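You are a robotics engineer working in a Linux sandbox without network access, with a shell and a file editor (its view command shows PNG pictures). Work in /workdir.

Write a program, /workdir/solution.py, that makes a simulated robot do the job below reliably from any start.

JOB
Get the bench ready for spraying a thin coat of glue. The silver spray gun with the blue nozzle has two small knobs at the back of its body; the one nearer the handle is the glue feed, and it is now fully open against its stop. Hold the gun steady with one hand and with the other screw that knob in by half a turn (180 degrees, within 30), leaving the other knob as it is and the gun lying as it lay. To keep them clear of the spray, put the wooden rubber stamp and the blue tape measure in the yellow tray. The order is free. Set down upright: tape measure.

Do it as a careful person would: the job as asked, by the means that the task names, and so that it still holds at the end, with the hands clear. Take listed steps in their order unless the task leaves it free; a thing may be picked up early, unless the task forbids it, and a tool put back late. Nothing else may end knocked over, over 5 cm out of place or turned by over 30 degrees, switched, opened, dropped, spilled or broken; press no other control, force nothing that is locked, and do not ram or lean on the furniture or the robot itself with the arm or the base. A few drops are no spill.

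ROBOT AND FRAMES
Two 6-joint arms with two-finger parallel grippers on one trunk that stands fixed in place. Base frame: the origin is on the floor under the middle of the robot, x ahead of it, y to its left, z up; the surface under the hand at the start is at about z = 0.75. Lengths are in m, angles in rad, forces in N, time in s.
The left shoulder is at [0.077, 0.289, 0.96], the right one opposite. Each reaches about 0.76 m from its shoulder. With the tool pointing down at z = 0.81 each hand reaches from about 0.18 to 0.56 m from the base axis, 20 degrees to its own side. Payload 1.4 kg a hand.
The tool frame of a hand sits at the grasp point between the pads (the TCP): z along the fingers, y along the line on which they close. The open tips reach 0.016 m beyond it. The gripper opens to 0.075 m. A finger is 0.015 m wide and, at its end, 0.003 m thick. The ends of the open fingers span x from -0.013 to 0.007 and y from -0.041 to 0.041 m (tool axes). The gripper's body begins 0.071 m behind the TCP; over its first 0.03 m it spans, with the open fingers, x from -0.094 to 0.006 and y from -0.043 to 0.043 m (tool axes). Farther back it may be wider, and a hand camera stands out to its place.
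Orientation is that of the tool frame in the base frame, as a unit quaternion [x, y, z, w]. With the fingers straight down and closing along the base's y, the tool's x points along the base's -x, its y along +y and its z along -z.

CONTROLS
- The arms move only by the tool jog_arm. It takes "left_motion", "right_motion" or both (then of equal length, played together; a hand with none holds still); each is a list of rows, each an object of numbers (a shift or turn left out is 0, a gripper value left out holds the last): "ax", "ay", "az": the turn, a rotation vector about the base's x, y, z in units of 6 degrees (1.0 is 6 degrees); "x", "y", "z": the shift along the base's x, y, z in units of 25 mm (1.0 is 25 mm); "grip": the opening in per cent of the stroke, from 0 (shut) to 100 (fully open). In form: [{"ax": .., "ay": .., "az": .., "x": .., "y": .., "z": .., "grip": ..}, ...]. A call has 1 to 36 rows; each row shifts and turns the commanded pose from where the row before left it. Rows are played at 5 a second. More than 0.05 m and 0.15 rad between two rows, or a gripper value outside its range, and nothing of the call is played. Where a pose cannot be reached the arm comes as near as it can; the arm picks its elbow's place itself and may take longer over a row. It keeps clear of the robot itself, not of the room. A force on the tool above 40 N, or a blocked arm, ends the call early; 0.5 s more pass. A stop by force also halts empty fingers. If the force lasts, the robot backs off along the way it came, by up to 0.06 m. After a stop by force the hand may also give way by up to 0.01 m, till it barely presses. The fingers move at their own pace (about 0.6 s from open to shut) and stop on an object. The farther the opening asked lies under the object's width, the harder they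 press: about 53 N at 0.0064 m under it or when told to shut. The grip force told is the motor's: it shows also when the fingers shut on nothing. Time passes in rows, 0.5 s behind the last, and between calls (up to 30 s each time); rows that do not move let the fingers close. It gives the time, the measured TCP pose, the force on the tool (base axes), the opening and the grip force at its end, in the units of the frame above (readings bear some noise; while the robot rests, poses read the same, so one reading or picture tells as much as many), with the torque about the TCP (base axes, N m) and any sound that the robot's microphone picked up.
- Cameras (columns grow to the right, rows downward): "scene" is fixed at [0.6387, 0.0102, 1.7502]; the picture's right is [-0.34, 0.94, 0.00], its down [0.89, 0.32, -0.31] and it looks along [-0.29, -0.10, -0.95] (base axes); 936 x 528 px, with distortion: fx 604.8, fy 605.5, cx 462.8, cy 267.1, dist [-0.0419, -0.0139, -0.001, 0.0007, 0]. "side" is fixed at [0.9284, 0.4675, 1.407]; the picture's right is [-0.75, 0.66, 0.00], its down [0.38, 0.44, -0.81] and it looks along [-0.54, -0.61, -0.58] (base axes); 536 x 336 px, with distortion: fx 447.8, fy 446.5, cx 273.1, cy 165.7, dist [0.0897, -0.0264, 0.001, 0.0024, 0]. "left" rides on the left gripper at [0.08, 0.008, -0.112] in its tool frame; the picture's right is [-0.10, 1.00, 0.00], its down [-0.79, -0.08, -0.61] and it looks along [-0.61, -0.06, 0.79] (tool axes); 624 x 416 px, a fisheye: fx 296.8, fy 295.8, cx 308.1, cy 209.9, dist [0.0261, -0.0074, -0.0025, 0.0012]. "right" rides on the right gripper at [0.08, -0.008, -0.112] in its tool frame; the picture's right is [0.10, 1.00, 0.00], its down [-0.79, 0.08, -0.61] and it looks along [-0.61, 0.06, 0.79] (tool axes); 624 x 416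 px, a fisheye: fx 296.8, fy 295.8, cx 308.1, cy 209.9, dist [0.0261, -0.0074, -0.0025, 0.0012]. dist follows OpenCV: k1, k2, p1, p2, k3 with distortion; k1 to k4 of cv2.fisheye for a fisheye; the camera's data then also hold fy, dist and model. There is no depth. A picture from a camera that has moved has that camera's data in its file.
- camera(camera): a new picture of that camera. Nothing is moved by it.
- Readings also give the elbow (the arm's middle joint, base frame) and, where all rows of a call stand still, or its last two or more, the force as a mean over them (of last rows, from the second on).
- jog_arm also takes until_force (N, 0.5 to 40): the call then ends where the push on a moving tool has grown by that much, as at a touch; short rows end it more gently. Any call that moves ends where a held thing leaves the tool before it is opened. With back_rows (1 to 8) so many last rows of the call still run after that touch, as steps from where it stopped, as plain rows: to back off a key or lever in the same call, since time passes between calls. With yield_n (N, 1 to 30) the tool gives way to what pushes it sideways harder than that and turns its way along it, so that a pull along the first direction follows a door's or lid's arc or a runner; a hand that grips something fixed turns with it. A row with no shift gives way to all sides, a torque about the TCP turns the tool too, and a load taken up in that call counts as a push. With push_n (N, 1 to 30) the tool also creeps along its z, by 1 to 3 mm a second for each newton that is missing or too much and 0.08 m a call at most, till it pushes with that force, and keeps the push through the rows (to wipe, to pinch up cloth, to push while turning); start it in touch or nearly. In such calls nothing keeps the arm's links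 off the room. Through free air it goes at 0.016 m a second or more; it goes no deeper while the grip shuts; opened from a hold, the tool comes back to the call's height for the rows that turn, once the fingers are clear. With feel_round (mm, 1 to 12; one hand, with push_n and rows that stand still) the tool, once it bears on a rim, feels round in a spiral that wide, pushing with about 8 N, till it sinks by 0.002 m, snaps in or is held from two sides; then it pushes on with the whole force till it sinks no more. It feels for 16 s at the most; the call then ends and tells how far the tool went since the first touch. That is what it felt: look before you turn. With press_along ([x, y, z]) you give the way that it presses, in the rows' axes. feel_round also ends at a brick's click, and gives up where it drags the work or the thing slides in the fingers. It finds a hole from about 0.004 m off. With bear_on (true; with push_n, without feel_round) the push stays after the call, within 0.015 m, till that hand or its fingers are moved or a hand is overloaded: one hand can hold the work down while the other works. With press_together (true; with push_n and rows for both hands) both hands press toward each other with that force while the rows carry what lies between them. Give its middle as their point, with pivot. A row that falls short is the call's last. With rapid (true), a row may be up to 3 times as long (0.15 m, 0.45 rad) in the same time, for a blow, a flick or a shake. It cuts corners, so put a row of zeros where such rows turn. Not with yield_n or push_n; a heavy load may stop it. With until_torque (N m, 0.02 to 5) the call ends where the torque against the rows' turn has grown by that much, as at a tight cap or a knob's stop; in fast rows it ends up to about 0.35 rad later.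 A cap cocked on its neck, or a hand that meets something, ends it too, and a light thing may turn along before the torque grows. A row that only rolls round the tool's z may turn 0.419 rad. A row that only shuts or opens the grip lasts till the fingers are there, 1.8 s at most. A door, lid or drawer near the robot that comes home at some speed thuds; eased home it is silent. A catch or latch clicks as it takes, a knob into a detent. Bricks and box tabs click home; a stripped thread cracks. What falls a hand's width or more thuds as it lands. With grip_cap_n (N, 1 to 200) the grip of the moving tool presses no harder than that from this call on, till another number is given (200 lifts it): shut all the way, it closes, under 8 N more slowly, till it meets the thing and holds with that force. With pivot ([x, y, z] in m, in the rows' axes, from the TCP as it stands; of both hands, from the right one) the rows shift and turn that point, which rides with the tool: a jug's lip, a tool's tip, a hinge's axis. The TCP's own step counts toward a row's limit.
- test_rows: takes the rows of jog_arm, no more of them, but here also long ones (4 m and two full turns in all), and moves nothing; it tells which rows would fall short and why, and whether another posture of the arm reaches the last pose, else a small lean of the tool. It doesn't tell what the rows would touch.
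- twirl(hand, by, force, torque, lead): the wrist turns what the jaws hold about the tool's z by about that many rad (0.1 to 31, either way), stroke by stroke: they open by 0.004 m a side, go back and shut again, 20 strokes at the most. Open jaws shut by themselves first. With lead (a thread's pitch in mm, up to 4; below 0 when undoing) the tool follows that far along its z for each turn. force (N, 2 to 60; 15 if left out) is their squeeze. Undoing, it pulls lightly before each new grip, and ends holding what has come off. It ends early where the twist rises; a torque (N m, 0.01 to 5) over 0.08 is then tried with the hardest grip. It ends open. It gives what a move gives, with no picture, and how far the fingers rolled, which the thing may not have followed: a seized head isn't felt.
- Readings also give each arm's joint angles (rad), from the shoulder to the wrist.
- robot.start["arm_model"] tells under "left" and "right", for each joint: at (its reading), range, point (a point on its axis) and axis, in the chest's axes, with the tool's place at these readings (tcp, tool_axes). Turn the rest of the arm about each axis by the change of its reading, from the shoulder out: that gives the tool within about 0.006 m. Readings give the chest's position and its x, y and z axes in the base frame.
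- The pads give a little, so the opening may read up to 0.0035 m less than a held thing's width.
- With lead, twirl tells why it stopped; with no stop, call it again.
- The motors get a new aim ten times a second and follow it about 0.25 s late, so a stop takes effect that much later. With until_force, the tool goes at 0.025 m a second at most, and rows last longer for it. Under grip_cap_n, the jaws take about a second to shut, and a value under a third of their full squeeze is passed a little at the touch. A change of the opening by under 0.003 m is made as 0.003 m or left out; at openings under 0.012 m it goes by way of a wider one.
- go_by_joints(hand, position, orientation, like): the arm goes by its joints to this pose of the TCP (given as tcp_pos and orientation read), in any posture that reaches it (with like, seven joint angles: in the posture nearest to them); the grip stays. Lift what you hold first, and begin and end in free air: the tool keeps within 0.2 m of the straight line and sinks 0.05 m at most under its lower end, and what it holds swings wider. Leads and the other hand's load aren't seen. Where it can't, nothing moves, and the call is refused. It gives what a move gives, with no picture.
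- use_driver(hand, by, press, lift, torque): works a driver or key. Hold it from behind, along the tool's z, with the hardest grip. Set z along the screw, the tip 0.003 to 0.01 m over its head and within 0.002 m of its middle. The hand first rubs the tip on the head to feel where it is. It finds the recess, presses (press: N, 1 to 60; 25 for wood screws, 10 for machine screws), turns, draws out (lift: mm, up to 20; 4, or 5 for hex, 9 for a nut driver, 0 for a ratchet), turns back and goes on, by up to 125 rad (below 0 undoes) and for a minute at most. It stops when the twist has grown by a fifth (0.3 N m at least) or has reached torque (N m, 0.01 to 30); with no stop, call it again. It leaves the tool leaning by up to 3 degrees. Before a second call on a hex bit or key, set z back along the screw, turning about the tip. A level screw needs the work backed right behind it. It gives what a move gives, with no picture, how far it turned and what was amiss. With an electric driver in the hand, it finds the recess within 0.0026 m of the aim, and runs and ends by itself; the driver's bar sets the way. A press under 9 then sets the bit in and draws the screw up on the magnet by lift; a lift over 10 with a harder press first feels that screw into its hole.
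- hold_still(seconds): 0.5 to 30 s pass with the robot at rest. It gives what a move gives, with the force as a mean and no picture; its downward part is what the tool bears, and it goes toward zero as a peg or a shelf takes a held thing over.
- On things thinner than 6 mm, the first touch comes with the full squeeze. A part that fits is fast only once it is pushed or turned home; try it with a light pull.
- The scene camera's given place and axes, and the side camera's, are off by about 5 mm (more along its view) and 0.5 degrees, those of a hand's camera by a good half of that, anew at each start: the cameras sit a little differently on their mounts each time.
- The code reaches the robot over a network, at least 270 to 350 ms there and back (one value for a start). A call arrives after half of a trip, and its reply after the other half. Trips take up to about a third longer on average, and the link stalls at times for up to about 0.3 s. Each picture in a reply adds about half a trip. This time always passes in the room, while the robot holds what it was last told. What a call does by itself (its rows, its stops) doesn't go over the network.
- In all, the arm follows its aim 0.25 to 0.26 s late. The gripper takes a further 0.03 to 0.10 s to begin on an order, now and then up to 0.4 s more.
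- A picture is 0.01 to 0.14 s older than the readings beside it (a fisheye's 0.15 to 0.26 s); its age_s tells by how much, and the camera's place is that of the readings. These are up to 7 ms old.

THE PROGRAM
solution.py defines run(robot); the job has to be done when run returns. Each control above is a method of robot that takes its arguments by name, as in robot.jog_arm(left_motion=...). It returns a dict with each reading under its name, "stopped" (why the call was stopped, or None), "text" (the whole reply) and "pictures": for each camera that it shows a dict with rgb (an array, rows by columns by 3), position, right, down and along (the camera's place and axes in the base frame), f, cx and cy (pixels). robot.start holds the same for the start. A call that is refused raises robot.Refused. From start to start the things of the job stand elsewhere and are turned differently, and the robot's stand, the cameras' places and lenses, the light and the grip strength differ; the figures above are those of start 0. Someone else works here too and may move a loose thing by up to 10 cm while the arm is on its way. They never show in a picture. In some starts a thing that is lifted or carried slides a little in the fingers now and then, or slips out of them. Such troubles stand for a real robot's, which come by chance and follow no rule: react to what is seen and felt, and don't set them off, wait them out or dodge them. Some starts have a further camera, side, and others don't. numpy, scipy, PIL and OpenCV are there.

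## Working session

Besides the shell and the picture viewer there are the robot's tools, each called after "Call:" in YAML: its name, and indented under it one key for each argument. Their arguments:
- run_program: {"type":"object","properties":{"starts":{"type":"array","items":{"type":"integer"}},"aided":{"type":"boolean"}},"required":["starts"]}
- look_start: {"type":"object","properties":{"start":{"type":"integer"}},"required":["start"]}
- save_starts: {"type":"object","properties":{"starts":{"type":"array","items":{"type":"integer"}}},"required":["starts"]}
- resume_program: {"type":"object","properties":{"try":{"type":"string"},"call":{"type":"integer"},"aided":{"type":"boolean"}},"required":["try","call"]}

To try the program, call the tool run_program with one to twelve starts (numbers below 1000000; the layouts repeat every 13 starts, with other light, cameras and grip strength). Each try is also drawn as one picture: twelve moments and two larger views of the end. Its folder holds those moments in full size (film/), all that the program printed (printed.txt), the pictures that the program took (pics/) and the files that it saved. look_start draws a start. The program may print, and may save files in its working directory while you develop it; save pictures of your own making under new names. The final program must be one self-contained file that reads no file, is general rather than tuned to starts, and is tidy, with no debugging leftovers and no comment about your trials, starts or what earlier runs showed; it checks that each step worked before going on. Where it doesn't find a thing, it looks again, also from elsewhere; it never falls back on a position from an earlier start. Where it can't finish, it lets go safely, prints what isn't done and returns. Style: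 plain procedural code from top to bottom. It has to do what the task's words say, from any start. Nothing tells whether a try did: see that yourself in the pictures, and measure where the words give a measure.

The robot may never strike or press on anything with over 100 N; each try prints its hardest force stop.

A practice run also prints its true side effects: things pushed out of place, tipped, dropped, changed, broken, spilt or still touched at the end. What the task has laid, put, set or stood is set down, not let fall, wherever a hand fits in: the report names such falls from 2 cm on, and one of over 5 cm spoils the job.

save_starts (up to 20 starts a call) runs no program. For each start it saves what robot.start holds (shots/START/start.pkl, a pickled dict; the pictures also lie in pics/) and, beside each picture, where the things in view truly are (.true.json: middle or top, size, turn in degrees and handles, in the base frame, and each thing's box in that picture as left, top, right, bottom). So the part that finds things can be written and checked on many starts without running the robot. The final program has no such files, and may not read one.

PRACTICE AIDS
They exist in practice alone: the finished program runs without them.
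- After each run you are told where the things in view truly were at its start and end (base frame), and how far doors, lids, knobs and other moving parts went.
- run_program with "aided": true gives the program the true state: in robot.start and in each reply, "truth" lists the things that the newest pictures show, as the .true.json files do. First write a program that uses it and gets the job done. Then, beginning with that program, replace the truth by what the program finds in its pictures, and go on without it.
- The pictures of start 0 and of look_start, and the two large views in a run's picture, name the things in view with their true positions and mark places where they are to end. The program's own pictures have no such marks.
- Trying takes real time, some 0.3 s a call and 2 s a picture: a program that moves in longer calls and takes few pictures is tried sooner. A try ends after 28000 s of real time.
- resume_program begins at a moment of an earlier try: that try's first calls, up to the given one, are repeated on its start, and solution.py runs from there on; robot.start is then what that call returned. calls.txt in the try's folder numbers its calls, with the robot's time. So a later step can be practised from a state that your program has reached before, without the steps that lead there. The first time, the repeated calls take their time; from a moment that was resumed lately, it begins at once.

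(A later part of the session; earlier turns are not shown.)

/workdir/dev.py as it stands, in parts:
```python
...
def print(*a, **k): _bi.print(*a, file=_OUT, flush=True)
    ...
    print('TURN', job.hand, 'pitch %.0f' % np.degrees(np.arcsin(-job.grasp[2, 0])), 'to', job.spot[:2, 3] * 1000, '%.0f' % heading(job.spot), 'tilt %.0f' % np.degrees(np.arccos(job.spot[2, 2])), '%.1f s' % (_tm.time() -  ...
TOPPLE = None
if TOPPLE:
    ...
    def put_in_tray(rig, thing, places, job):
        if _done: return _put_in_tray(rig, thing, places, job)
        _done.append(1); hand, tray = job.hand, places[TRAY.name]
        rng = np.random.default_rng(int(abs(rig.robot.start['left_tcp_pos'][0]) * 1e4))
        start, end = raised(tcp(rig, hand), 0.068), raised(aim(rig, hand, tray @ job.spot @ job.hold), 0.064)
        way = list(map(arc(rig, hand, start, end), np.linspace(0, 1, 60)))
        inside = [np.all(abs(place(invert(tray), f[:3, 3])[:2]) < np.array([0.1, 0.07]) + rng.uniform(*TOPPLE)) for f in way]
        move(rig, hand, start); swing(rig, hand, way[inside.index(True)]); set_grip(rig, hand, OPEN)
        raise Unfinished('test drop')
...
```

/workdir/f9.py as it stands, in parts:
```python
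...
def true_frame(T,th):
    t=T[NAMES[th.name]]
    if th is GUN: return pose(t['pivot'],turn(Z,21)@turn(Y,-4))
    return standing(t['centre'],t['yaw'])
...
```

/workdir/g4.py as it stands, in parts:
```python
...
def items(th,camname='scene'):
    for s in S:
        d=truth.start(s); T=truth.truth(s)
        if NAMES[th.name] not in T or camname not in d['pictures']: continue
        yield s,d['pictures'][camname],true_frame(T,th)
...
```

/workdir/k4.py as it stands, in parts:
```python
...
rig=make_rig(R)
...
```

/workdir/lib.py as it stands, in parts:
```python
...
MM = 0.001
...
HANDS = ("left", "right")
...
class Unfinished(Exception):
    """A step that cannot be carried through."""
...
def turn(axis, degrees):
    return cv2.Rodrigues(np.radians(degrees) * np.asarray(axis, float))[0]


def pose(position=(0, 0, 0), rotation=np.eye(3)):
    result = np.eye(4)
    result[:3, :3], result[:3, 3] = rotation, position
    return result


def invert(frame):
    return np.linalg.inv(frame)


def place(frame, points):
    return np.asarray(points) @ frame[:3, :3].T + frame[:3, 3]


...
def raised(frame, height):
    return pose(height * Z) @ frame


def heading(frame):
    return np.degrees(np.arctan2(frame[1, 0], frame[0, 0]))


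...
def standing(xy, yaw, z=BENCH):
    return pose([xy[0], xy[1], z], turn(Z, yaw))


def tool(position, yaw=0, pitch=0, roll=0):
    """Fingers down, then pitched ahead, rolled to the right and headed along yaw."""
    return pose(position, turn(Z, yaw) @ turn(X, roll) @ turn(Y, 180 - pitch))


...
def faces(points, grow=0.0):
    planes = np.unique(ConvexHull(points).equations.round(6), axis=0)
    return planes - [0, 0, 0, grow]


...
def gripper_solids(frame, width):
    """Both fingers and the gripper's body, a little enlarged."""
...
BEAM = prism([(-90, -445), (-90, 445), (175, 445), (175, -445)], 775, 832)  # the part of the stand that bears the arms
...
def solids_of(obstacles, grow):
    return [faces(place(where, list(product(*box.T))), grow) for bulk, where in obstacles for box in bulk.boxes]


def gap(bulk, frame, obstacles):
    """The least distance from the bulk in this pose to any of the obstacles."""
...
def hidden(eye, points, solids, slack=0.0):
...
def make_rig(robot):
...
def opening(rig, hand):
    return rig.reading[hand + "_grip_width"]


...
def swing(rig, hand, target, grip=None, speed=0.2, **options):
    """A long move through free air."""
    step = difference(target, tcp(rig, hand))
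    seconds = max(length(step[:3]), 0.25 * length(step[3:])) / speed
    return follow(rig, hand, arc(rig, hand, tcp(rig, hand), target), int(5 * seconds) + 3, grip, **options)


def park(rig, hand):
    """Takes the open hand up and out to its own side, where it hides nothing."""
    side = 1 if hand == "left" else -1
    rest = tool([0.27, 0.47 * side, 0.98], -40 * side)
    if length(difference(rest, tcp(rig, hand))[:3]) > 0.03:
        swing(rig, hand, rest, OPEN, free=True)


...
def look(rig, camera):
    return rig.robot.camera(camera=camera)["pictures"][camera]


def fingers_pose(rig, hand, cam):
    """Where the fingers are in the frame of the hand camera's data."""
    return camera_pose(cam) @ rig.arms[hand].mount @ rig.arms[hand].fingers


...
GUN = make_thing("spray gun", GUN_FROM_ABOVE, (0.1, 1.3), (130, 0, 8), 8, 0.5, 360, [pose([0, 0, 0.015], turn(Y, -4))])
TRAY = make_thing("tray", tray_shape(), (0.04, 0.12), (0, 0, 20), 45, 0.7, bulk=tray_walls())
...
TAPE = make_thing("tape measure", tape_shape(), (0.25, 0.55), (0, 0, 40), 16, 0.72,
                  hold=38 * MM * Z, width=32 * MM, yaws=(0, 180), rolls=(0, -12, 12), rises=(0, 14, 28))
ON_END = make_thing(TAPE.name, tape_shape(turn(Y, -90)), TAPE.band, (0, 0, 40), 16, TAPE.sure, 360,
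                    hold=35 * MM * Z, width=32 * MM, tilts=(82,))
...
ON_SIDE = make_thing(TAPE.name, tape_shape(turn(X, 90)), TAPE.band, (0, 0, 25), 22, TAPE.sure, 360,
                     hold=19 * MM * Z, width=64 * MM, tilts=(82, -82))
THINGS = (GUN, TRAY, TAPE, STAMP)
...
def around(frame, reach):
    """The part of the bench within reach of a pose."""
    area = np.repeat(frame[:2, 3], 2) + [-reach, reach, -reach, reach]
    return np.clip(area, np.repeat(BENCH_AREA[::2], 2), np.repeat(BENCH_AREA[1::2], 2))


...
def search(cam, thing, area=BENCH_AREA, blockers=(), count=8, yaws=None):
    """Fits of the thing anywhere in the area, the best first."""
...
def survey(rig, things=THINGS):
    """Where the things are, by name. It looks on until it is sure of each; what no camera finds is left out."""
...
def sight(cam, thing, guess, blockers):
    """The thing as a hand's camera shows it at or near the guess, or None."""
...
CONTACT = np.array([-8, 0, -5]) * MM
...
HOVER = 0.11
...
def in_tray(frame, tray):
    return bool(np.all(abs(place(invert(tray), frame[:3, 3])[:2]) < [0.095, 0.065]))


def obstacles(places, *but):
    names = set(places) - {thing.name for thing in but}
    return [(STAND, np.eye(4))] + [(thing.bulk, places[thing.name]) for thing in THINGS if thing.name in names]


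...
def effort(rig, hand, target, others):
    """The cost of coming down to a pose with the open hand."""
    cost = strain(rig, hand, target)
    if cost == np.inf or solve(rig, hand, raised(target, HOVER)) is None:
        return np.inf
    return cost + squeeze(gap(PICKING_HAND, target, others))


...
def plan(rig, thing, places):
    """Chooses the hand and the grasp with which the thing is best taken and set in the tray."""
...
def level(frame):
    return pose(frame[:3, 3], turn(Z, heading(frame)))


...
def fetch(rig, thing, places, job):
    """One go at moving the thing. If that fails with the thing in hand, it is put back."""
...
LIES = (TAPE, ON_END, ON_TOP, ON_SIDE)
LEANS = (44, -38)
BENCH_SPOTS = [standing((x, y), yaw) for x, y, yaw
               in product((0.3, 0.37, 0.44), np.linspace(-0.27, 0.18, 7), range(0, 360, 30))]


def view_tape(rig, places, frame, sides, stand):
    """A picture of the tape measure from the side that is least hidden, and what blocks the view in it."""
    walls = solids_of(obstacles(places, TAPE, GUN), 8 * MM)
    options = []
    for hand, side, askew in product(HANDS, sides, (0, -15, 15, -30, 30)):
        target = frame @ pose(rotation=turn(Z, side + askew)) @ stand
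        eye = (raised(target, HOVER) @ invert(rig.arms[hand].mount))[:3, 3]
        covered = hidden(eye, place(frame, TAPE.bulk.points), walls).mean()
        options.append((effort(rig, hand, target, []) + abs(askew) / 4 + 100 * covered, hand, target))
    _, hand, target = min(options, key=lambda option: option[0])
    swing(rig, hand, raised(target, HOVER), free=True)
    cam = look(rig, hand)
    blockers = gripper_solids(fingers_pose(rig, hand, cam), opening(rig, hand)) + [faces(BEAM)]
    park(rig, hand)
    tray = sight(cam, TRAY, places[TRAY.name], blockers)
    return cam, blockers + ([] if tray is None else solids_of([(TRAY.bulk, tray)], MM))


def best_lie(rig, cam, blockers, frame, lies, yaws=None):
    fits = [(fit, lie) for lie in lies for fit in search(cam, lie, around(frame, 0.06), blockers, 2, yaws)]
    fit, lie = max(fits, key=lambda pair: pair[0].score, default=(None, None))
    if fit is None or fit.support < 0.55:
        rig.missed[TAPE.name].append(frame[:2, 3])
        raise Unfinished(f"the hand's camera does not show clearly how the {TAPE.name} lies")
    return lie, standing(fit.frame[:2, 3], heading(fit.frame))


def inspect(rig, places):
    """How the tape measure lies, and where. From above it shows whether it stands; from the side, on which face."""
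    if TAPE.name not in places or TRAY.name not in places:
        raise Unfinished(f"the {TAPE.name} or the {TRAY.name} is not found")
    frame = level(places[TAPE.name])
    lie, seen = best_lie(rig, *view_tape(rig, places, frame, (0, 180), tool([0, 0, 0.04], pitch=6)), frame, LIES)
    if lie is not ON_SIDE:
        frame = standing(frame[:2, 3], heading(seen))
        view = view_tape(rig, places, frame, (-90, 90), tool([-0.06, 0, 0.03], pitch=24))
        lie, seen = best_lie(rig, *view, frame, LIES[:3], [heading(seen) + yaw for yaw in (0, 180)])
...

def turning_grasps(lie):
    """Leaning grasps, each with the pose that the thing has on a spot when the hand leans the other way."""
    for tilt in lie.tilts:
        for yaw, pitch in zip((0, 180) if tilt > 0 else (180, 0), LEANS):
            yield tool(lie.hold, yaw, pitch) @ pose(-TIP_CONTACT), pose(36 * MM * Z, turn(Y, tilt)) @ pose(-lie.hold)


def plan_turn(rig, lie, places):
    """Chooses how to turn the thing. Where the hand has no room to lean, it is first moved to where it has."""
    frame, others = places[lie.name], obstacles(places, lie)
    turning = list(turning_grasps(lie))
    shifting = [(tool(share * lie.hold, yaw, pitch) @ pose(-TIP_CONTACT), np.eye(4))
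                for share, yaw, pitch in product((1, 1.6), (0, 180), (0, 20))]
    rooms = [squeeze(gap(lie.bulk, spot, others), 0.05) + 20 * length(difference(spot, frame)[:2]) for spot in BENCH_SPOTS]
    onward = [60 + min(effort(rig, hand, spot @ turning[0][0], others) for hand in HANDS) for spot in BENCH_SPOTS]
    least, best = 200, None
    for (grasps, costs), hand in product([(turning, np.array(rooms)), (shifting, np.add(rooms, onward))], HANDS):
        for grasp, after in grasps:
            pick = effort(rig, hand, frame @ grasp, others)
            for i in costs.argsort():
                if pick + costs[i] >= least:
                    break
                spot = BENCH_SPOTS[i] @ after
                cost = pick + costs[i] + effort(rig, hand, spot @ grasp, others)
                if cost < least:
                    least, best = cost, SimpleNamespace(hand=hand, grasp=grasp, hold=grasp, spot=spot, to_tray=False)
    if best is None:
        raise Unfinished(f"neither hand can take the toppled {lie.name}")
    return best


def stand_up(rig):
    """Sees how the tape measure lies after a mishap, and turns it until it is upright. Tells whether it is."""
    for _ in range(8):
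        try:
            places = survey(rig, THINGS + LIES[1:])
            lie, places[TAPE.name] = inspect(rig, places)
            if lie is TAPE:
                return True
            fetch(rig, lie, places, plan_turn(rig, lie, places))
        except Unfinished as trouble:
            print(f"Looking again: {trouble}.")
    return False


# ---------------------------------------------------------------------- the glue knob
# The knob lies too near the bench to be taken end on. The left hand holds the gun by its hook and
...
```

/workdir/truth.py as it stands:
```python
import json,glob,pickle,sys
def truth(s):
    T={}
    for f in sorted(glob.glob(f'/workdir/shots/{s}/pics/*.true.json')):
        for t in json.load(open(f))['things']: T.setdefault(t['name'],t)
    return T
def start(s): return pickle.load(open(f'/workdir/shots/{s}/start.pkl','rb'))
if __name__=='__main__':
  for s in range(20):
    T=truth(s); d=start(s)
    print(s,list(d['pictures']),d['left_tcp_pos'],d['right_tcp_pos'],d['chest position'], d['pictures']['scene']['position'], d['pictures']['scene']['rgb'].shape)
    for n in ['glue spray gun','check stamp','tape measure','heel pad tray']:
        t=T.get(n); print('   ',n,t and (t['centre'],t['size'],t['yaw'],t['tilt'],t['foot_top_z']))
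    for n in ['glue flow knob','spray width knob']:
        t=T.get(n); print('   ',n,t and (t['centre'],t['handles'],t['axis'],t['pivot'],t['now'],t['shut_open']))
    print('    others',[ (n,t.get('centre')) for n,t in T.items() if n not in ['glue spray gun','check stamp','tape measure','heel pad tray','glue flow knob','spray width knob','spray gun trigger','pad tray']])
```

View /workdir/v/a.png

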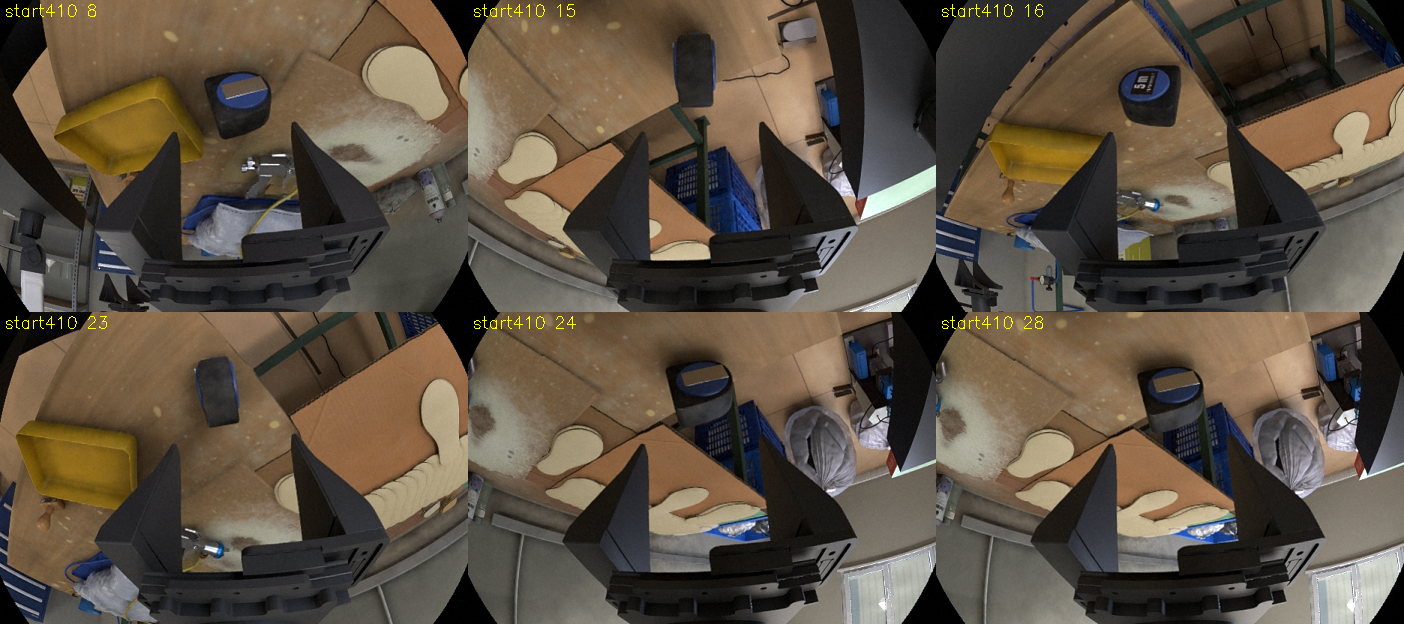

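```bash
cd /workdir; cp -r src src_025; python3 - <<'E'
import re
p='src/f_turn.py'; s=open(p).read()
a=s.index('BENCH_SPOTS ='); b=s.index('def turning_grasps')
s=s[:a]+'''BENCH_SPOTS = [standing((x, y), yaw) for x, y, yaw
               in product((0.35, 0.4, 0.45), np.linspace(-0.26, 0.16, 7), range(0, 360, 30))]


def viewpoints(rig, places, frame, sides, stand):
    """Hands and their poses for a look at the tape measure; first those from which it is least hidden."""
    walls = solids_of(obstacles(places, TAPE, GUN), 8 * MM)
    options = []
    for hand, side, askew in product(HANDS, sides, (0, -25, 25)):
        target = frame @ pose(rotation=turn(Z, side + askew)) @ stand
        eye = (raised(target, HOVER) @ invert(rig.arms[hand].mount))[:3, 3]
        covered = hidden(eye, place(frame, TAPE.bulk.points), walls).mean()
        options.append((effort(rig, hand, target, []) + abs(askew) / 6 + 100 * covered, hand, raised(target, HOVER)))
    return [(hand, target) for cost, hand, target in sorted(options, key=lambda option: option[0]) if cost < np.inf]


def view_lie(rig, places, frame, sides, stand, lies, yaws=None):
    """Which of the lies the tape measure has, and its heading, from the first viewpoint that shows it clearly."""
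    for hand, target in viewpoints(rig, places, frame, sides, stand)[:4]:
        swing(rig, hand, target, free=True)
        cam = look(rig, hand)
        blockers = gripper_solids(fingers_pose(rig, hand, cam), opening(rig, hand)) + [faces(BEAM)]
        park(rig, hand)
        tray = sight(cam, TRAY, places[TRAY.name], blockers)
        blockers += [] if tray is None else solids_of([(TRAY.bulk, tray)], MM)
        fits = [(fit, lie) for lie in lies for fit in search(cam, lie, around(frame, 0.06), blockers, 2, yaws)]
        fit, lie = max(fits, key=lambda pair: pair[0].score, default=(None, None))
        if fit is not None and fit.score > 0.65:
            return lie, heading(fit.frame)
    rig.missed[TAPE.name].append(frame[:2, 3])
    raise Unfinished(f"no camera shows clearly how the {TAPE.name} lies")


def inspect(rig, places):
    """How the tape measure lies, and where. From above it shows whether it stands; from the side, on which face."""
    xy = places[TAPE.name][:2, 3]
    lie, yaw = view_lie(rig, places, level(places[TAPE.name]), (0, 180), tool([0, 0, 0.04], pitch=6), LIES)
    if lie is not ON_SIDE:
        stand = tool([-0.06, 0, 0.03], pitch=24)
        lie, yaw = view_lie(rig, places, standing(xy, yaw), (-90, 90), stand, LIES[:3], (yaw, yaw + 180))
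    return lie, standing(xy, yaw)


'''+s[b:]
a=s.index('def stand_up')
s=s[:a]+'''def stand_up(rig):
    """Sees how the tape measure lies after a mishap, and turns it until it is upright. Tells whether it is."""
    for _ in range(8):
        places = survey(rig, THINGS + LIES[1:])
        if TAPE.name not in places or TRAY.name not in places:
            break
        try:
            lie, places[TAPE.name] = inspect(rig, places)
            if lie is TAPE:
                return True
            fetch(rig, lie, places, plan_turn(rig, lie, places))
        except Unfinished as trouble:
            print(f"Looking again: {trouble}.")
    return False
'''
open(p,'w').write(s)
p='src/e_find.py'; s=open(p).read()
s=s.replace('rises=(0, 14, 28)','rises=(0, 16, 32)')
open(p,'w').write(s)
E
cat src/[a-z]_*.py > lib.py; cat p1.py; cat k4.py | head -30
```

```text
from lib import *
import truth,time,f9
np.set_printoptions(precision=0,suppress=True,linewidth=200)
for s in range(13):
    d=truth.start(s); T=truth.truth(s)
    rig=make_rig(SimpleNamespace(start=d))
    places={th.name:f9.true_frame(T,th) for th in THINGS}
    out=str(s)
    for th in (TAPE,STAMP):
        t0=time.time()
        try: job=plan(rig,th,places)
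        except Unfinished as e: out+=' FAIL'; continue
        tr=places['tray']; P=places[th.name]@job.grasp; Q=tr@job.spot@job.hold
        o=obstacles(places,th); res=[(PICKING_HAND, places[GUN.name] @ g) for g in (hook_grasp(), knob_grasp(FIRST_ROLL, 12))]
        out+=' | %s %s lean %2.0f tw %4.0f %4.0f sp %3.0f %3.0f spot %s %4.0f gaps %3.0f %3.0f %3.0f %3.0f %.1fs'%(th.name[:2],job.hand[0],np.degrees(np.arccos(-job.grasp[2,2])),stance(rig,job.hand,P)[2],stance(rig,job.hand,Q)[2],stance(rig,job.hand,P)[1]*1000,stance(rig,job.hand,Q)[1]*1000,job.spot[:2,3]*1000,heading(job.spot),gap(PICKING_HAND,P,o)*1000,gap(RELEASING_HAND,Q,o)*1000,gap(th.bulk,tr@job.spot,o)*1000,gap(th.bulk,tr@job.spot,res)*1000,time.time()-t0)
        places[th.name]=tr@job.spot
    print(out,flush=True)
# reach check
rng=np.random.default_rng(0); R=[]
for _ in range(400):
    T=tool([rng.uniform(.2,.6),rng.uniform(-.2,.3),rng.uniform(.78,.92)],rng.uniform(-150,90),rng.choice([0,12,24,36]))
    b,sp,tw=stance(rig,'left',T); R.append((sp,tw,solve(rig,'left',T) is not None))
R=np.array(R); ok=(R[:,0]>.018)&(abs(R[:,1])<105)
print('said ok',ok.sum(),'of them unsolved',(R[ok,2]==0).sum(),R[ok&(R[:,2]==0),:2]*[1000,1],'least spare solved',np.sort(R[R[:,2]==1,0])[:8]*1000)
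import pickle
from lib import *
class R: start=pickle.load(open('shots/200/start.pkl','rb'))
rig=make_rig(R)
print(np.degrees(rig.arms['left'].limits).round())
def ok(hand,t):
    _,spare,tw=stance(rig,hand,raised(t,0.11))
    return spare>0.018 and abs(tw)<105 and solve(rig,hand,raised(t,.11)) is not None and solve(rig,hand,t) is not None and gap(PICKING_HAND,t,[(STAND,np.eye(4))])>0.01
for x,y in [(.28,.1),(.35,-.1),(.35,.1),(.42,0),(.42,.15),(.48,.05)]:
    for p in (45,-25,-38):
        print(x,y,p,' '.join(''.join(h[0] if ok(h,tool([x,y,.785],yaw,p)) else '.' for h in HANDS) for yaw in range(-180,180,20)))
```

```bash
cd /workdir; cat > p2.py <<'E'
from lib import *
import truth,time,f9,sys
from collections import Counter
rng=np.random.default_rng(1); C=Counter()
for s in range(13):
    d=truth.start(s); T=truth.truth(s)
    rig=make_rig(SimpleNamespace(start=d))
    base={th.name:f9.true_frame(T,th) for th in THINGS}
    out=str(s)
    for k in range(4):
        lie=LIES[k]; inside=rng.random()<0.35
        a,b=base[TAPE.name][:2,3],base['tray'][:2,3]
        while True:
            f=standing(a+rng.uniform(0,1.1)*(b-a)+rng.normal(0,.025,2),rng.uniform(0,360))
            g=gap(lie.bulk,f,obstacles(base,TAPE))
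            if 0.001<g<0.02 and in_tray(f,base['tray'])==inside and f[1,3]<.22: break
        places=dict(base); places[TAPE.name]=f; chain=['base','end','top','side'][k]+('(in)' if inside else '')
        for step in range(7):
            try:
                if lie is TAPE:
                    if not in_tray(places[TAPE.name],places['tray']): job=plan(rig,TAPE,places); chain+=' tray(rise %.0f)'%((place(job.grasp,CONTACT)[2]-.038)*1000)
                    C['ok']+=1; break
                job=plan_turn(rig,lie,places)
            except Unfinished: chain+=' FAIL'; C['fail']+=1; break
            tilt=np.degrees(np.arccos(job.spot[2,2]))
            xy=job.spot[:2,3]+rng.normal(0,.008,2)
            if tilt<1: chain+=' shift'; yaw=heading(job.spot)
            else:
                chain+=' turn'; yaw=np.degrees(np.arctan2(-job.spot[0,1],job.spot[1,1])); lie=TAPE if lie is ON_END else ON_END
                yaw+=0 if lie is TAPE else rng.choice([0,180])+(90 if chain.startswith('side') and chain.count('turn')==1 else 0)
            places[TAPE.name]=standing(xy,yaw+rng.normal(0,4))
        else: C['loop']+=1
        out+=' | '+chain
    print(out,flush=True)
print(C)
E
time python3 p2.py
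```

```text
0 | base tray(rise 0) | end turn tray(rise 0) | top turn turn tray(rise 0) | side turn turn tray(rise 0)
1 | base(in) | end shift turn tray(rise 0) | top turn turn tray(rise 0) | side turn turn tray(rise 0)
2 | base tray(rise 32) | end shift turn tray(rise 0) | top turn turn tray(rise 0) | side(in) shift turn turn tray(rise 0)
3 | base(in) | end shift turn tray(rise 0) | top(in) turn turn tray(rise 0) | side shift turn shift turn tray(rise 0)
4 | base tray(rise 0) | end(in) turn tray(rise 0) | top FAIL | side turn shift turn tray(rise 0)
5 | base(in) | end shift turn tray(rise 0) | top(in) shift turn turn tray(rise 0) | side shift turn shift turn tray(rise 0)
6 | base(in) | end(in) shift turn tray(rise 0) | top FAIL | side(in) shift turn turn tray(rise 0)
7 | base tray(rise 0) | end(in) turn tray(rise 0) | top shift turn shift turn tray(rise 0) | side FAIL
8 | base tray(rise 0) | end shift turn tray(rise 0) | top turn turn tray(rise 0) | side shift turn turn tray(rise 0)
9 | base tray(rise 32) | end shift turn tray(rise 0) | top turn turn tray(rise 0) | side(in) shift turn shift turn tray(rise 0)
10 | base tray(rise 0) | end(in) shift turn tray(rise 0) | top(in) turn turn tray(rise 0) | side turn shift turn tray(rise 0)
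11 | base tray(rise 0) | end(in) shift turn tray(rise 0) | top FAIL | side shift turn shift turn tray(rise 0)
12 | base tray(rise 0) | end(in) shift turn tray(rise 0) | top(in) shift turn turn tray(rise 0) | side turn turn tray(rise 0)
Counter({'ok': 48, 'fail': 4})
real	1m34.574s
user	1m34.169s
sys	0m0.253s
```

```bash
cd /workdir; sed -i 's/product((1, 1.6), (0, 180), (0, 20))/product((1, 1.8), (0, 180), (0, 20))/' src/f_turn.py; sed -i 's/swing(rig, hand, way\[inside.index(True)\]); set_grip(rig, hand, OPEN)/swing(rig, hand, way[inside.index(True)]); set_grip(rig, hand, 0.040)/' dev.py; grep -n "0.040" dev.py; (cat src/[a-z]_*.py; sed 's/^TOPPLE = None/TOPPLE = (-0.025, 0.025)/' dev.py) > solution.py; cat src/[a-z]_*.py > lib.py; python3 -c "import solution"
```

```text
100:        move(rig, hand, start); swing(rig, hand, way[inside.index(True)]); set_grip(rig, hand, 0.040)
```

Call:
run_program:
  starts: [410,415,419,420,421,422,423,424]

```text
start 410: the program ran to its end; ended at 1114 s after 358 calls; force stops 0; side effects: tape measure tipped; picture: runs/026_start410/film.png
truly, at the start (base frame, m): glue spray gun middle [0.618, -0.128, 0.771], turned 21.0 degrees; glue flow knob middle [0.527, -0.111, 0.765], turned to 360.0 degrees (shut 0.0, open 360.0); check stamp middle [0.307, -0.232, 0.789], turned -124.0 degrees; pad tray top [0.314, -0.051, 0.754], turned -145.0 degrees; tape measure middle [0.469, 0.133, 0.783], turned 50.0 degrees; heel pad tray middle [0.314, -0.051, 0.77], turned -145.0 degrees; spray width knob middle [0.527, -0.088, 0.765], turned to 180.0 degrees (shut 0.0, open 180.0); spray gun trigger middle [0.624, -0.126, 0.771], turned to -0.0 degrees (shut 0.0, open 16.0); medium foam insole middle [0.696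, 0.176, 0.755], turned -179.0 degrees; medium foam insole middle [0.7, 0.179, 0.758], turned -180.0 degrees
truly, at the end (base frame, m): glue spray gun middle [0.618, -0.128, 0.771], turned 21.0 degrees; glue flow knob middle [0.527, -0.111, 0.765], turned to 360.0 degrees (shut 0.0, open 360.0); check stamp middle [0.27, -0.079, 0.793], turned -70.0 degrees; pad tray top [0.314, -0.051, 0.754], turned -145.0 degrees; tape measure middle [0.344, -0.043, 0.77], turned -38.0 degrees; blue air hose middle [0.591, -0.649, 0.797]
truly, parts that move: glue flow knob turns from 0 (shut) to 360 (open) degrees: 360 at the start, 360 to 360 on the way, 360 at the end; spray width knob turns from 0 (shut) to 180 (open) degrees: 180 at the start, 180 to 180 on the way, 180 at the end; spray gun trigger turns from 0 (shut) to 16 (open) degrees: -0 at the start, -0 to -0 on the way, -0 at the end

start 415: the program ran to its end; ended at 196 s after 79 calls; force stops 0; side effects: none; picture: runs/026_start415/film.png
truly, at the start (base frame, m): glue spray gun middle [0.618, -0.128, 0.771], turned 21.0 degrees; glue flow knob middle [0.527, -0.111, 0.765], turned to 360.0 degrees (shut 0.0, open 360.0); check stamp middle [0.423, -0.204, 0.789], turned 151.0 degrees; pad tray top [0.299, 0.151, 0.754], turned -41.0 degrees; tape measure middle [0.397, -0.03, 0.783], turned 32.0 degrees; heel pad tray middle [0.299, 0.151, 0.77], turned -41.0 degrees; blue air hose middle [0.591, -0.649, 0.797]; spray width knob middle [0.527, -0.088, 0.765], turned to 180.0 degrees (shut 0.0, open 180.0); blue crate lid middle [0.658, -0.495, 0.757], turned -90.0 degrees; woven sack of foam blanks middle [0.708, -0.491, 0.824], turned -89.0 degrees
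truly, at the end (base frame, m): glue spray gun middle [0.618, -0.128, 0.771], turned 21.0 degrees; glue flow knob middle [0.527, -0.111, 0.765], turned to 360.0 degrees (shut 0.0, open 360.0); check stamp middle [0.317, 0.111, 0.793], turned -178.0 degrees; pad tray top [0.298, 0.152, 0.754], turned -42.0 degrees; tape measure middle [0.262, 0.187, 0.787], turned 47.0 degrees; heel pad tray middle [0.298, 0.152, 0.77], turned -42.0 degrees; blue air hose middle [0.591, -0.649, 0.797]; blue crate lid middle [0.658, -0.495, 0.757], turned -90.0 degrees
truly, parts that move: glue flow knob turns from 0 (shut) to 360 (open) degrees: 360 at the start, 360 to 360 on the way, 360 at the end; spray width knob turns from 0 (shut) to 180 (open) degrees: 180 at the start, 180 to 180 on the way, 180 at the end; spray gun trigger turns from 0 (shut) to 16 (open) degrees: -0 at the start, -0 to -0 on the way, -0 at the end

start 419: the program ran to its end; ended at 179 s after 74 calls; force stops 0; side effects: none; picture: runs/026_start419/film.png
truly, at the start (base frame, m): glue spray gun middle [0.618, -0.128, 0.771], turned 21.0 degrees; glue flow knob middle [0.527, -0.111, 0.765], turned to 360.0 degrees (shut 0.0, open 360.0); check stamp middle [0.27, -0.102, 0.789], turned -1.0 degrees; pad tray top [0.314, 0.139, 0.754], turned -95.0 degrees; tape measure middle [0.457, 0.086, 0.783], turned -99.0 degrees; heel pad tray middle [0.314, 0.139, 0.77], turned -95.0 degrees; spray width knob middle [0.527, -0.088, 0.765], turned to 180.0 degrees (shut 0.0, open 180.0); blue air hose middle [0.591, -0.649, 0.797]
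truly, at the end (base frame, m): glue spray gun middle [0.618, -0.128, 0.771], turned 21.0 degrees; glue flow knob middle [0.527, -0.111, 0.765], turned to 360.0 degrees (shut 0.0, open 360.0); check stamp middle [0.31, 0.105, 0.793], turned 27.0 degrees; pad tray top [0.31, 0.14, 0.754], turned -94.0 degrees; tape measure middle [0.312, 0.19, 0.787], turned -4.0 degrees; heel pad tray middle [0.31, 0.14, 0.77], turned -94.0 degrees; blue air hose middle [0.591, -0.649, 0.797]
truly, parts that move: glue flow knob turns from 0 (shut) to 360 (open) degrees: 360 at the start, 360 to 360 on the way, 360 at the end; spray width knob turns from 0 (shut) to 180 (open) degrees: 180 at the start, 180 to 180 on the way, 180 at the end; spray gun trigger turns from 0 (shut) to 16 (open) degrees: -0 at the start, -0 to -0 on the way, -0 at the end

start 420: the program ran to its end; ended at 1814 s after 546 calls; force stops 0; side effects: none; picture: runs/026_start420/film.png
truly, at the start (base frame, m): glue spray gun middle [0.668, -0.078, 0.771], turned 21.0 degrees; glue flow knob middle [0.577, -0.061, 0.765], turned to 360.0 degrees (shut 0.0, open 360.0); check stamp middle [0.39, -0.214, 0.789], turned 159.0 degrees; pad tray top [0.339, 0.103, 0.754], turned -24.0 degrees; tape measure middle [0.508, 0.202, 0.783], turned -60.0 degrees; heel pad tray middle [0.339, 0.103, 0.77], turned -24.0 degrees; spray width knob middle [0.577, -0.039, 0.765], turned to 180.0 degrees (shut 0.0, open 180.0); spray gun trigger middle [0.674, -0.076, 0.771], turned to -0.0 degrees (shut 0.0, open 16.0); medium foam insole middle [0.746, 0.226, 0.755], turned -179.0 degrees; medium foam insole middle [0.75, 0.229, 0.758], turned -180.0 degrees
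truly, at the end (base frame, m): glue spray gun middle [0.668, -0.078, 0.771], turned 21.0 degrees; glue flow knob middle [0.577, -0.061, 0.765], turned to 360.0 degrees (shut 0.0, open 360.0); check stamp middle [0.376, 0.087, 0.793], turned -158.0 degrees; pad tray top [0.339, 0.103, 0.754], turned -24.0 degrees; tape measure middle [0.291, 0.126, 0.787], turned -114.0 degrees; blue air hose middle [0.641, -0.599, 0.797]; heel pad tray middle [0.339, 0.103, 0.77], turned -24.0 degrees
truly, parts that move: glue flow knob turns from 0 (shut) to 360 (open) degrees: 360 at the start, 360 to 360 on the way, 360 at the end; spray width knob turns from 0 (shut) to 180 (open) degrees: 180 at the start, 180 to 180 on the way, 180 at the end; spray gun trigger turns from 0 (shut) to 16 (open) degrees: -0 at the start, -0 to -0 on the way, -0 at the end

start 421: the program ran to its end; ended at 193 s after 78 calls; force stops 0; side effects: none; picture: runs/026_start421/film.png
truly, at the start (base frame, m): glue spray gun middle [0.618, -0.078, 0.771], turned 21.0 degrees; glue flow knob middle [0.527, -0.061, 0.765], turned to 360.0 degrees (shut 0.0, open 360.0); check stamp middle [0.397, -0.08, 0.789], turned 10.0 degrees; pad tray top [0.266, 0.05, 0.754], turned 85.0 degrees; tape measure middle [0.449, 0.045, 0.783], turned -128.0 degrees; heel pad tray middle [0.266, 0.05, 0.77], turned 85.0 degrees; spray width knob middle [0.527, -0.038, 0.765], turned to 180.0 degrees (shut 0.0, open 180.0); spray gun trigger middle [0.624, -0.076, 0.771], turned to -0.0 degrees (shut 0.0, open 16.0)
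truly, at the end (base frame, m): glue spray gun middle [0.618, -0.078, 0.771], turned 21.0 degrees; glue flow knob middle [0.527, -0.061, 0.765], turned to 360.0 degrees (shut 0.0, open 360.0); check stamp middle [0.263, 0.008, 0.793], turned 25.0 degrees; pad tray top [0.266, 0.05, 0.754], turned 85.0 degrees; tape measure middle [0.266, 0.09, 0.787], turned 174.0 degrees; blue air hose middle [0.591, -0.599, 0.797]; blue crate lid middle [0.658, -0.445, 0.757], turned -90.0 degrees
truly, parts that move: glue flow knob turns from 0 (shut) to 360 (open) degrees: 360 at the start, 360 to 360 on the way, 360 at the end; spray width knob turns from 0 (shut) to 180 (open) degrees: 180 at the start, 180 to 180 on the way, 180 at the end; spray gun trigger turns from 0 (shut) to 16 (open) degrees: -0 at the start, -0 to -0 on the way, -0 at the end

start 422: the program ran to its end; ended at 359 s after 138 calls; force stops 0; side effects: none; picture: runs/026_start422/film.png
truly, at the start (base frame, m): glue spray gun middle [0.618, -0.128, 0.771], turned 21.0 degrees; glue flow knob middle [0.527, -0.111, 0.765], turned to 360.0 degrees (shut 0.0, open 360.0); check stamp middle [0.27, -0.099, 0.789], turned -93.0 degrees; pad tray top [0.295, 0.134, 0.754], turned -24.0 degrees; tape measure middle [0.441, -0.027, 0.783], turned 116.0 degrees; heel pad tray middle [0.295, 0.134, 0.77], turned -24.0 degrees; spray width knob middle [0.527, -0.088, 0.765], turned to 180.0 degrees (shut 0.0, open 180.0); spray gun trigger middle [0.624, -0.126, 0.771], turned to -0.0 degrees (shut 0.0, open 16.0); crumpled film scrap middle [0.718, -0.259, 0.755]; medium foam insole middle [0.696, 0.176, 0.755], turned -179.0 degrees; medium foam insole middle [0.7, 0.179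, 0.758], turned -180.0 degrees
truly, at the end (base frame, m): glue spray gun middle [0.618, -0.128, 0.771], turned 21.0 degrees; glue flow knob middle [0.527, -0.111, 0.765], turned to 360.0 degrees (shut 0.0, open 360.0); check stamp middle [0.239, 0.16, 0.793], turned -99.0 degrees; pad tray top [0.293, 0.135, 0.754], turned -24.0 degrees; tape measure middle [0.32, 0.12, 0.787], turned -114.0 degrees; heel pad tray middle [0.293, 0.135, 0.77], turned -24.0 degrees; blue air hose middle [0.591, -0.649, 0.797]
truly, parts that move: glue flow knob turns from 0 (shut) to 360 (open) degrees: 360 at the start, 360 to 360 on the way, 360 at the end; spray width knob turns from 0 (shut) to 180 (open) degrees: 180 at the start, 180 to 180 on the way, 180 at the end; spray gun trigger turns from 0 (shut) to 16 (open) degrees: -0 at the start, -0 to -0 on the way, -0 at the end

start 423: the program ran to its end; ended at 349 s after 133 calls; force stops 0; side effects: none; picture: runs/026_start423/film.png
truly, at the start (base frame, m): glue spray gun middle [0.618, -0.128, 0.771], turned 21.0 degrees; glue flow knob middle [0.527, -0.111, 0.765], turned to 360.0 degrees (shut 0.0, open 360.0); check stamp middle [0.307, -0.232, 0.789], turned -124.0 degrees; pad tray top [0.314, -0.051, 0.754], turned -145.0 degrees; tape measure middle [0.469, 0.133, 0.783], turned 50.0 degrees; heel pad tray middle [0.314, -0.051, 0.77], turned -145.0 degrees; spray width knob middle [0.527, -0.088, 0.765], turned to 180.0 degrees (shut 0.0, open 180.0); spray gun trigger middle [0.624, -0.126, 0.771], turned to -0.0 degrees (shut 0.0, open 16.0); crumpled film scrap middle [0.718, -0.259, 0.755]; medium foam insole middle [0.696, 0.176, 0.755], turned -179.0 degrees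; medium foam insole middle [0.7, 0.179, 0.758], turned -180.0 degrees
truly, at the end (base frame, m): glue spray gun middle [0.618, -0.128, 0.771], turned 21.0 degrees; glue flow knob middle [0.527, -0.111, 0.765], turned to 360.0 degrees (shut 0.0, open 360.0); check stamp middle [0.331, -0.036, 0.793], turned -99.0 degrees; pad tray top [0.312, -0.053, 0.754], turned -145.0 degrees; tape measure middle [0.274, -0.072, 0.787], turned 126.0 degrees; blue air hose middle [0.591, -0.649, 0.797]; blue crate lid middle [0.658, -0.495, 0.757], turned -90.0 degrees
truly, parts that move: glue flow knob turns from 0 (shut) to 360 (open) degrees: 360 at the start, 360 to 360 on the way, 360 at the end; spray width knob turns from 0 (shut) to 180 (open) degrees: 180 at the start, 180 to 180 on the way, 180 at the end; spray gun trigger turns from 0 (shut) to 16 (open) degrees: -0 at the start, -0 to -0 on the way, -0 at the end
solution.py:355: RuntimeWarning: invalid value encountered in scalar divide
  share=span[seen].sum() / span[facing].sum())

start 424: the program ran to its end; ended at 1137 s after 405 calls; force stops 0; side effects: tape measure tipped; tape measure was dropped, not set down; tape measure was let fall 6 cm into its place; picture: runs/026_start424/film.png
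truly, at the start (base frame, m): glue spray gun middle [0.618, -0.128, 0.771], turned 21.0 degrees; glue flow knob middle [0.527, -0.111, 0.765], turned to 360.0 degrees (shut 0.0, open 360.0); check stamp middle [0.306, -0.194, 0.789], turned 151.0 degrees; pad tray top [0.298, -0.006, 0.754], turned -91.0 degrees; tape measure middle [0.431, 0.041, 0.783], turned -22.0 degrees; heel pad tray middle [0.298, -0.006, 0.77], turned -91.0 degrees; spray width knob middle [0.527, -0.088, 0.765], turned to 180.0 degrees (shut 0.0, open 180.0); spray gun trigger middle [0.624, -0.126, 0.771], turned to -0.0 degrees (shut 0.0, open 16.0)
truly, at the end (base frame, m): glue spray gun middle [0.618, -0.128, 0.771], turned 21.0 degrees; glue flow knob middle [0.527, -0.111, 0.765], turned to 360.0 degrees (shut 0.0, open 360.0); check stamp middle [0.296, -0.059, 0.793], turned 179.0 degrees; pad tray top [0.293, -0.007, 0.754], turned -90.0 degrees; tape measure middle [0.481, 0.025, 0.784], turned 180.0 degrees; blue air hose middle [0.591, -0.649, 0.797]; blue crate lid middle [0.658, -0.495, 0.757], turned -90.0 degrees
truly, parts that move: glue flow knob turns from 0 (shut) to 360 (open) degrees: 360 at the start, 360 to 360 on the way, 360 at the end; spray width knob turns from 0 (shut) to 180 (open) degrees: 180 at the start, 180 to 180 on the way, 180 at the end; spray gun trigger turns from 0 (shut) to 16 (open) degrees: -0 at the start, -0 to -0 on the way, -0 at the end
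```

```bash
cd /workdir; for s in 410 424; do echo == $s; grep -v "^  search\|inspect.*tray\|pic.*tray" runs/026_start$s/out.txt | cut -c1-150 | head -64; done; python3 - <<'E'
import truth
for s in range(13):
    T=truth.truth(s); print(s, [ (k, v.get('middle')) for k,v in T.items() if 'glue spray' in k])
E
```

```text
== 410
PLAN t8 tape measure left lean 12 spot [ 40.0   0.0] -90
  pic 3 tape measure sup 0.87 sh 1.00 off [ -4.0  -5.9   0.9] [ -2.0   2.9  -1.9] z 1
  pic 4 tape measure sup 0.81 sh 1.00 off [  2.6   3.1  -0.4] [ -1.4   2.6  -0.0] z 0
  pic 5 tape measure sup 0.91 sh 0.84 off [  2.7   2.8   2.0] [ -0.3   1.0  -0.7] z 2
  grip left 31.7 mm 51 N 
Looking again: test drop.
  inspect 7 tape measure ['0.66 (0.60 1.00) 353 -30 39']
  inspect 7 END ['0.68 (0.60 1.00) 349 -29 45']
  inspect 7 TOP ['0.62 (0.59 1.00) 358 -18 137']
  inspect 7 SIDE ['0.83 (0.75 1.00) 348 -28 -42']
LIE SIDE t70
TURN left pitch 44 to [340.6 143.7] 60 tilt 82 0.9 s
  pic 8 tape measure sup 0.93 sh 0.58 off [  1.9   8.7   5.2] [  0.7   1.5   0.9] z 5
  pic 9 tape measure sup 0.81 sh 1.00 off [  0.4   0.1  -1.3] [  1.3   3.1   1.1] z 4
  pic 10 tape measure LOST 0.61
  pic 11 tape measure LOST 0.56
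Looking again: the left hand's camera does not see the tape measure where it was.
  inspect 14 tape measure ['0.68 (0.63 1.00) 356 -31 45']
  inspect 14 END ['0.69 (0.64 1.00) 352 -31 44']
  inspect 14 TOP ['0.65 (0.63 1.00) 358 -19 137']
  inspect 14 SIDE ['0.85 (0.79 1.00) 348 -29 -42']
LIE SIDE t126
TURN left pitch 44 to [340.6 143.7] 60 tilt 82 0.8 s
  pic 15 tape measure sup 0.91 sh 0.55 off [ 12.2  19.1   5.5] [  0.9   1.5   1.5] z 6
  pic 16 tape measure sup 0.83 sh 1.00 off [  0.4   0.9  -1.6] [  1.7   3.1   0.6] z 4
  pic 17 tape measure LOST 0.60
  pic 18 tape measure LOST 0.59
Looking again: the left hand's camera does not see the tape measure where it was.
  inspect 29 tape measure ['0.65 (0.57 1.00) 350 -31 17']
  inspect 29 END ['0.70 (0.61 1.00) 347 -26 43']
  inspect 29 TOP ['0.58 (0.43 1.00) 347 -27 21']
  inspect 29 SIDE ['0.86 (0.79 1.00) 345 -27 -42']
LIE SIDE t237
Looking again: neither hand can take the toppled tape measure.
  inspect 40 tape measure ['0.66 (0.59 1.00) 349 -29 19']
  inspect 40 END ['0.71 (0.63 1.00) 346 -25 45']
  inspect 40 TOP ['0.60 (0.43 1.00) 338 -16 72']
  inspect 40 SIDE ['0.85 (0.78 1.00) 345 -27 -42']
LIE SIDE t320
Looking again: neither hand can take the toppled tape measure.
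  inspect 51 tape measure ['0.68 (0.62 1.00) 349 -29 18']
  inspect 51 END ['0.72 (0.66 1.00) 346 -26 44']
  inspect 51 TOP ['0.60 (0.43 1.00) 338 -16 72']
  inspect 51 SIDE ['0.85 (0.78 1.00) 345 -26 -42']
LIE SIDE t412
Looking again: neither hand can take the toppled tape measure.
  inspect 62 tape measure ['0.67 (0.61 1.00) 349 -28 20']
  inspect 62 END ['0.72 (0.64 1.00) 346 -24 45']
  inspect 62 TOP ['0.58 (0.47 1.00) 349 -30 30']
  inspect 62 SIDE ['0.85 (0.77 1.00) 345 -27 -42']
LIE SIDE t503
Looking again: neither hand can take the toppled tape measure.
  inspect 73 tape measure ['0.64 (0.52 1.00) 349 -27 37']
  inspect 73 END ['0.72 (0.65 1.00) 346 -25 45']
  inspect 73 TOP ['0.58 (0.49 1.00) 350 -31 31']
  inspect 73 SIDE ['0.85 (0.78 1.00) 346 -26 -42']
LIE SIDE t593
Looking again: neither hand can take the toppled tape measure.
  inspect 84 tape measure ['0.64 (0.54 1.00) 346 -28 55']
  inspect 84 END ['0.70 (0.62 1.00) 347 -27 43']
  inspect 84 TOP ['0.58 (0.39 1.00) 339 -17 72']
  inspect 84 SIDE ['0.84 (0.76 1.00) 346 -27 -42']
LIE SIDE t682
Looking again: neither hand can take the toppled tape measure.
== 424
PLAN t8 tape measure left lean 12 spot [ 40.0   0.0] 45
  pic 3 tape measure sup 0.88 sh 1.00 off [ -6.9 -14.6   6.1] [ -0.3   1.1   0.5] z 6
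  pic 4 tape measure sup 0.87 sh 1.00 off [ -0.8   0.7  -0.7] [  0.5   1.8   0.8] z 5
  pic 5 tape measure sup 0.92 sh 0.88 off [ -0.9   1.0   1.5] [  0.1   1.1   0.6] z 7
  grip left 31.7 mm 58 N 
Looking again: test drop.
Looking again: no camera shows clearly how the tape measure lies.
Looking again: no camera shows clearly how the tape measure lies.
Looking again: no camera shows clearly how the tape measure lies.
Looking again: no camera shows clearly how the tape measure lies.
Looking again: no camera shows clearly how the tape measure lies.
Looking again: no camera shows clearly how the tape measure lies.
PLAN t728 stamp right lean 0 spot [-50.0   0.0] 90
  pic 118 stamp sup 0.82 sh 1.00 off [ -1.0 -24.4  -5.5] [ -3.1   2.6   0.2] z -5
  pic 119 stamp sup 0.72 sh 1.00 off [ -0.4   5.5  -1.5] [ -1.6   1.9   2.8] z -7
  pic 120 stamp sup 0.70 sh 0.95 off [  0.3   1.0   3.1] [ -2.7   1.0   0.2] z -4
  grip right 29.0 mm 58 N 
     slid 0
     slid 0
  set down: ended [ -0.2   0.5   3.0]
Not done: the tape measure is not seen in the tray.
Not done: the tape measure is not seen to stand upright.
Not done: the glue feed is screwed in by only 0 degrees.
0 [('glue spray gun', None)]
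1 [('glue spray gun', None)]
2 [('glue spray gun', None)]
3 [('glue spray gun', None)]
4 [('glue spray gun', None)]
5 [('glue spray gun', None)]
6 [('glue spray gun', None)]
7 [('glue spray gun', None)]
8 [('glue spray gun', None)]
9 [('glue spray gun', None)]
10 [('glue spray gun', None)]
11 [('glue spray gun', None)]
12 [('glue spray gun', None)]
```

```bash
cd /workdir; grep "^LIE\|^TURN\|^Look\|^SURVEY\|^PLAN\|grip\|set down\|reach" runs/026_start420/out.txt | cut -c1-170 | head -70
```

```text
SURVEY t45 pics 8 {'spray': '579 -61 21', 'tray': '330 96 157', 'tape ': '496 196 119', 'stamp': '382 -217 155'}
PLAN t45 tape measure left lean 12 spot [-40.0   0.0] 0
  grip left 31.7 mm 58 N 
Looking again: test drop.
SURVEY t115 pics 17 {'spray': '579 -61 21', 'tray': '331 97 156', 'tape ': '382 108 143', 'stamp': '382 -216 158'}
Looking again: no camera shows clearly how the tape measure lies.
SURVEY t215 pics 28 {'spray': '579 -61 21', 'tray': '331 97 156', 'tape ': '383 108 143', 'stamp': '381 -216 153'}
Looking again: no camera shows clearly how the tape measure lies.
SURVEY t317 pics 39 {'spray': '579 -61 21', 'tray': '331 97 156', 'tape ': '439 127 147', 'stamp': '382 -216 154'}
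Looking again: no camera shows clearly how the tape measure lies.
SURVEY t466 pics 55 {'spray': '579 -61 21', 'tray': '330 97 157', 'tape ': '386 160 146', 'stamp': '382 -216 155'}
Looking again: no camera shows clearly how the tape measure lies.
SURVEY t604 pics 70 {'spray': '579 -61 21', 'tray': '330 97 156', 'tape ': '391 156 -41', 'stamp': '381 -216 155'}
Looking again: no camera shows clearly how the tape measure lies.
SURVEY t742 pics 85 {'spray': '579 -61 21', 'tray': '330 97 156', 'tape ': '441 125 147', 'stamp': '383 -215 158'}
Looking again: no camera shows clearly how the tape measure lies.
SURVEY t905 pics 101 {'spray': '579 -61 21', 'tray': '331 97 156', 'tape ': '382 108 144', 'stamp': '380 -216 157'}
Looking again: no camera shows clearly how the tape measure lies.
SURVEY t1054 pics 116 {'spray': '579 -61 21', 'tray': '331 97 156', 'tape ': '388 160 139', 'stamp': '383 -215 157'}
Looking again: no camera shows clearly how the tape measure lies.
SURVEY t1173 pics 131 {'spray': '579 -61 21', 'tray': '330 97 156', 'stamp': '381 -215 156', 'tape ': '458 325 83'}
PLAN t1173 tape measure left lean 0 spot [-40.0   0.0] 180
Looking again: the left hand's camera does not see the tape measure where it was.
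SURVEY t1248 pics 143 {'spray': '579 -61 21', 'tray': '330 97 156', 'stamp': '382 -216 158', 'tape ': '236 -130 89'}
PLAN t1248 tape measure left lean 12 spot [-40.0   0.0] 0
Looking again: the left hand's camera does not see the tape measure where it was.
SURVEY t1325 pics 155 {'spray': '579 -61 21', 'tray': '330 97 156', 'stamp': '382 -215 157'}
SURVEY t1384 pics 165 {'spray': '579 -61 21', 'tray': '331 97 156', 'stamp': '382 -215 159', 'tape ': '234 -76 93'}
PLAN t1384 tape measure left lean 17 spot [-40.0   0.0] 0
Looking again: the left hand's camera does not see the tape measure where it was.
SURVEY t1459 pics 177 {'spray': '579 -61 21', 'tray': '330 97 157', 'stamp': '382 -215 158'}
SURVEY t1517 pics 187 {'spray': '579 -61 21', 'tray': '331 97 156', 'stamp': '382 -216 157', 'tape ': '442 125 147'}
PLAN t1517 stamp right lean 24 spot [-40.0   0.0] 45
  grip right 29.0 mm 58 N 
  set down: ended [  0.7   2.8   2.6]
SURVEY t1628 pics 204 {'spray': '579 -61 21', 'tray': '331 97 157', 'stamp': '371 100 21'}
SURVEY t1684 pics 214 {'spray': '579 -61 21', 'tray': '331 97 156', 'stamp': '380 103 22'}
SURVEY t1741 pics 224 {'spray': '579 -61 21', 'tray': '330 97 156', 'tape ': '442 125 146', 'stamp': '371 100 23'}
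PLAN t1741 tape measure left lean 0 spot [ 50.0   0.0] -90
  grip left 32.0 mm 58 N 
  set down: ended [ -2.5   1.4   2.4]
SURVEY t1814 pics 233 {'spray': '579 -61 21', 'tray': '330 97 156', 'tape ': '286 139 65', 'stamp': '361 79 24'}
```

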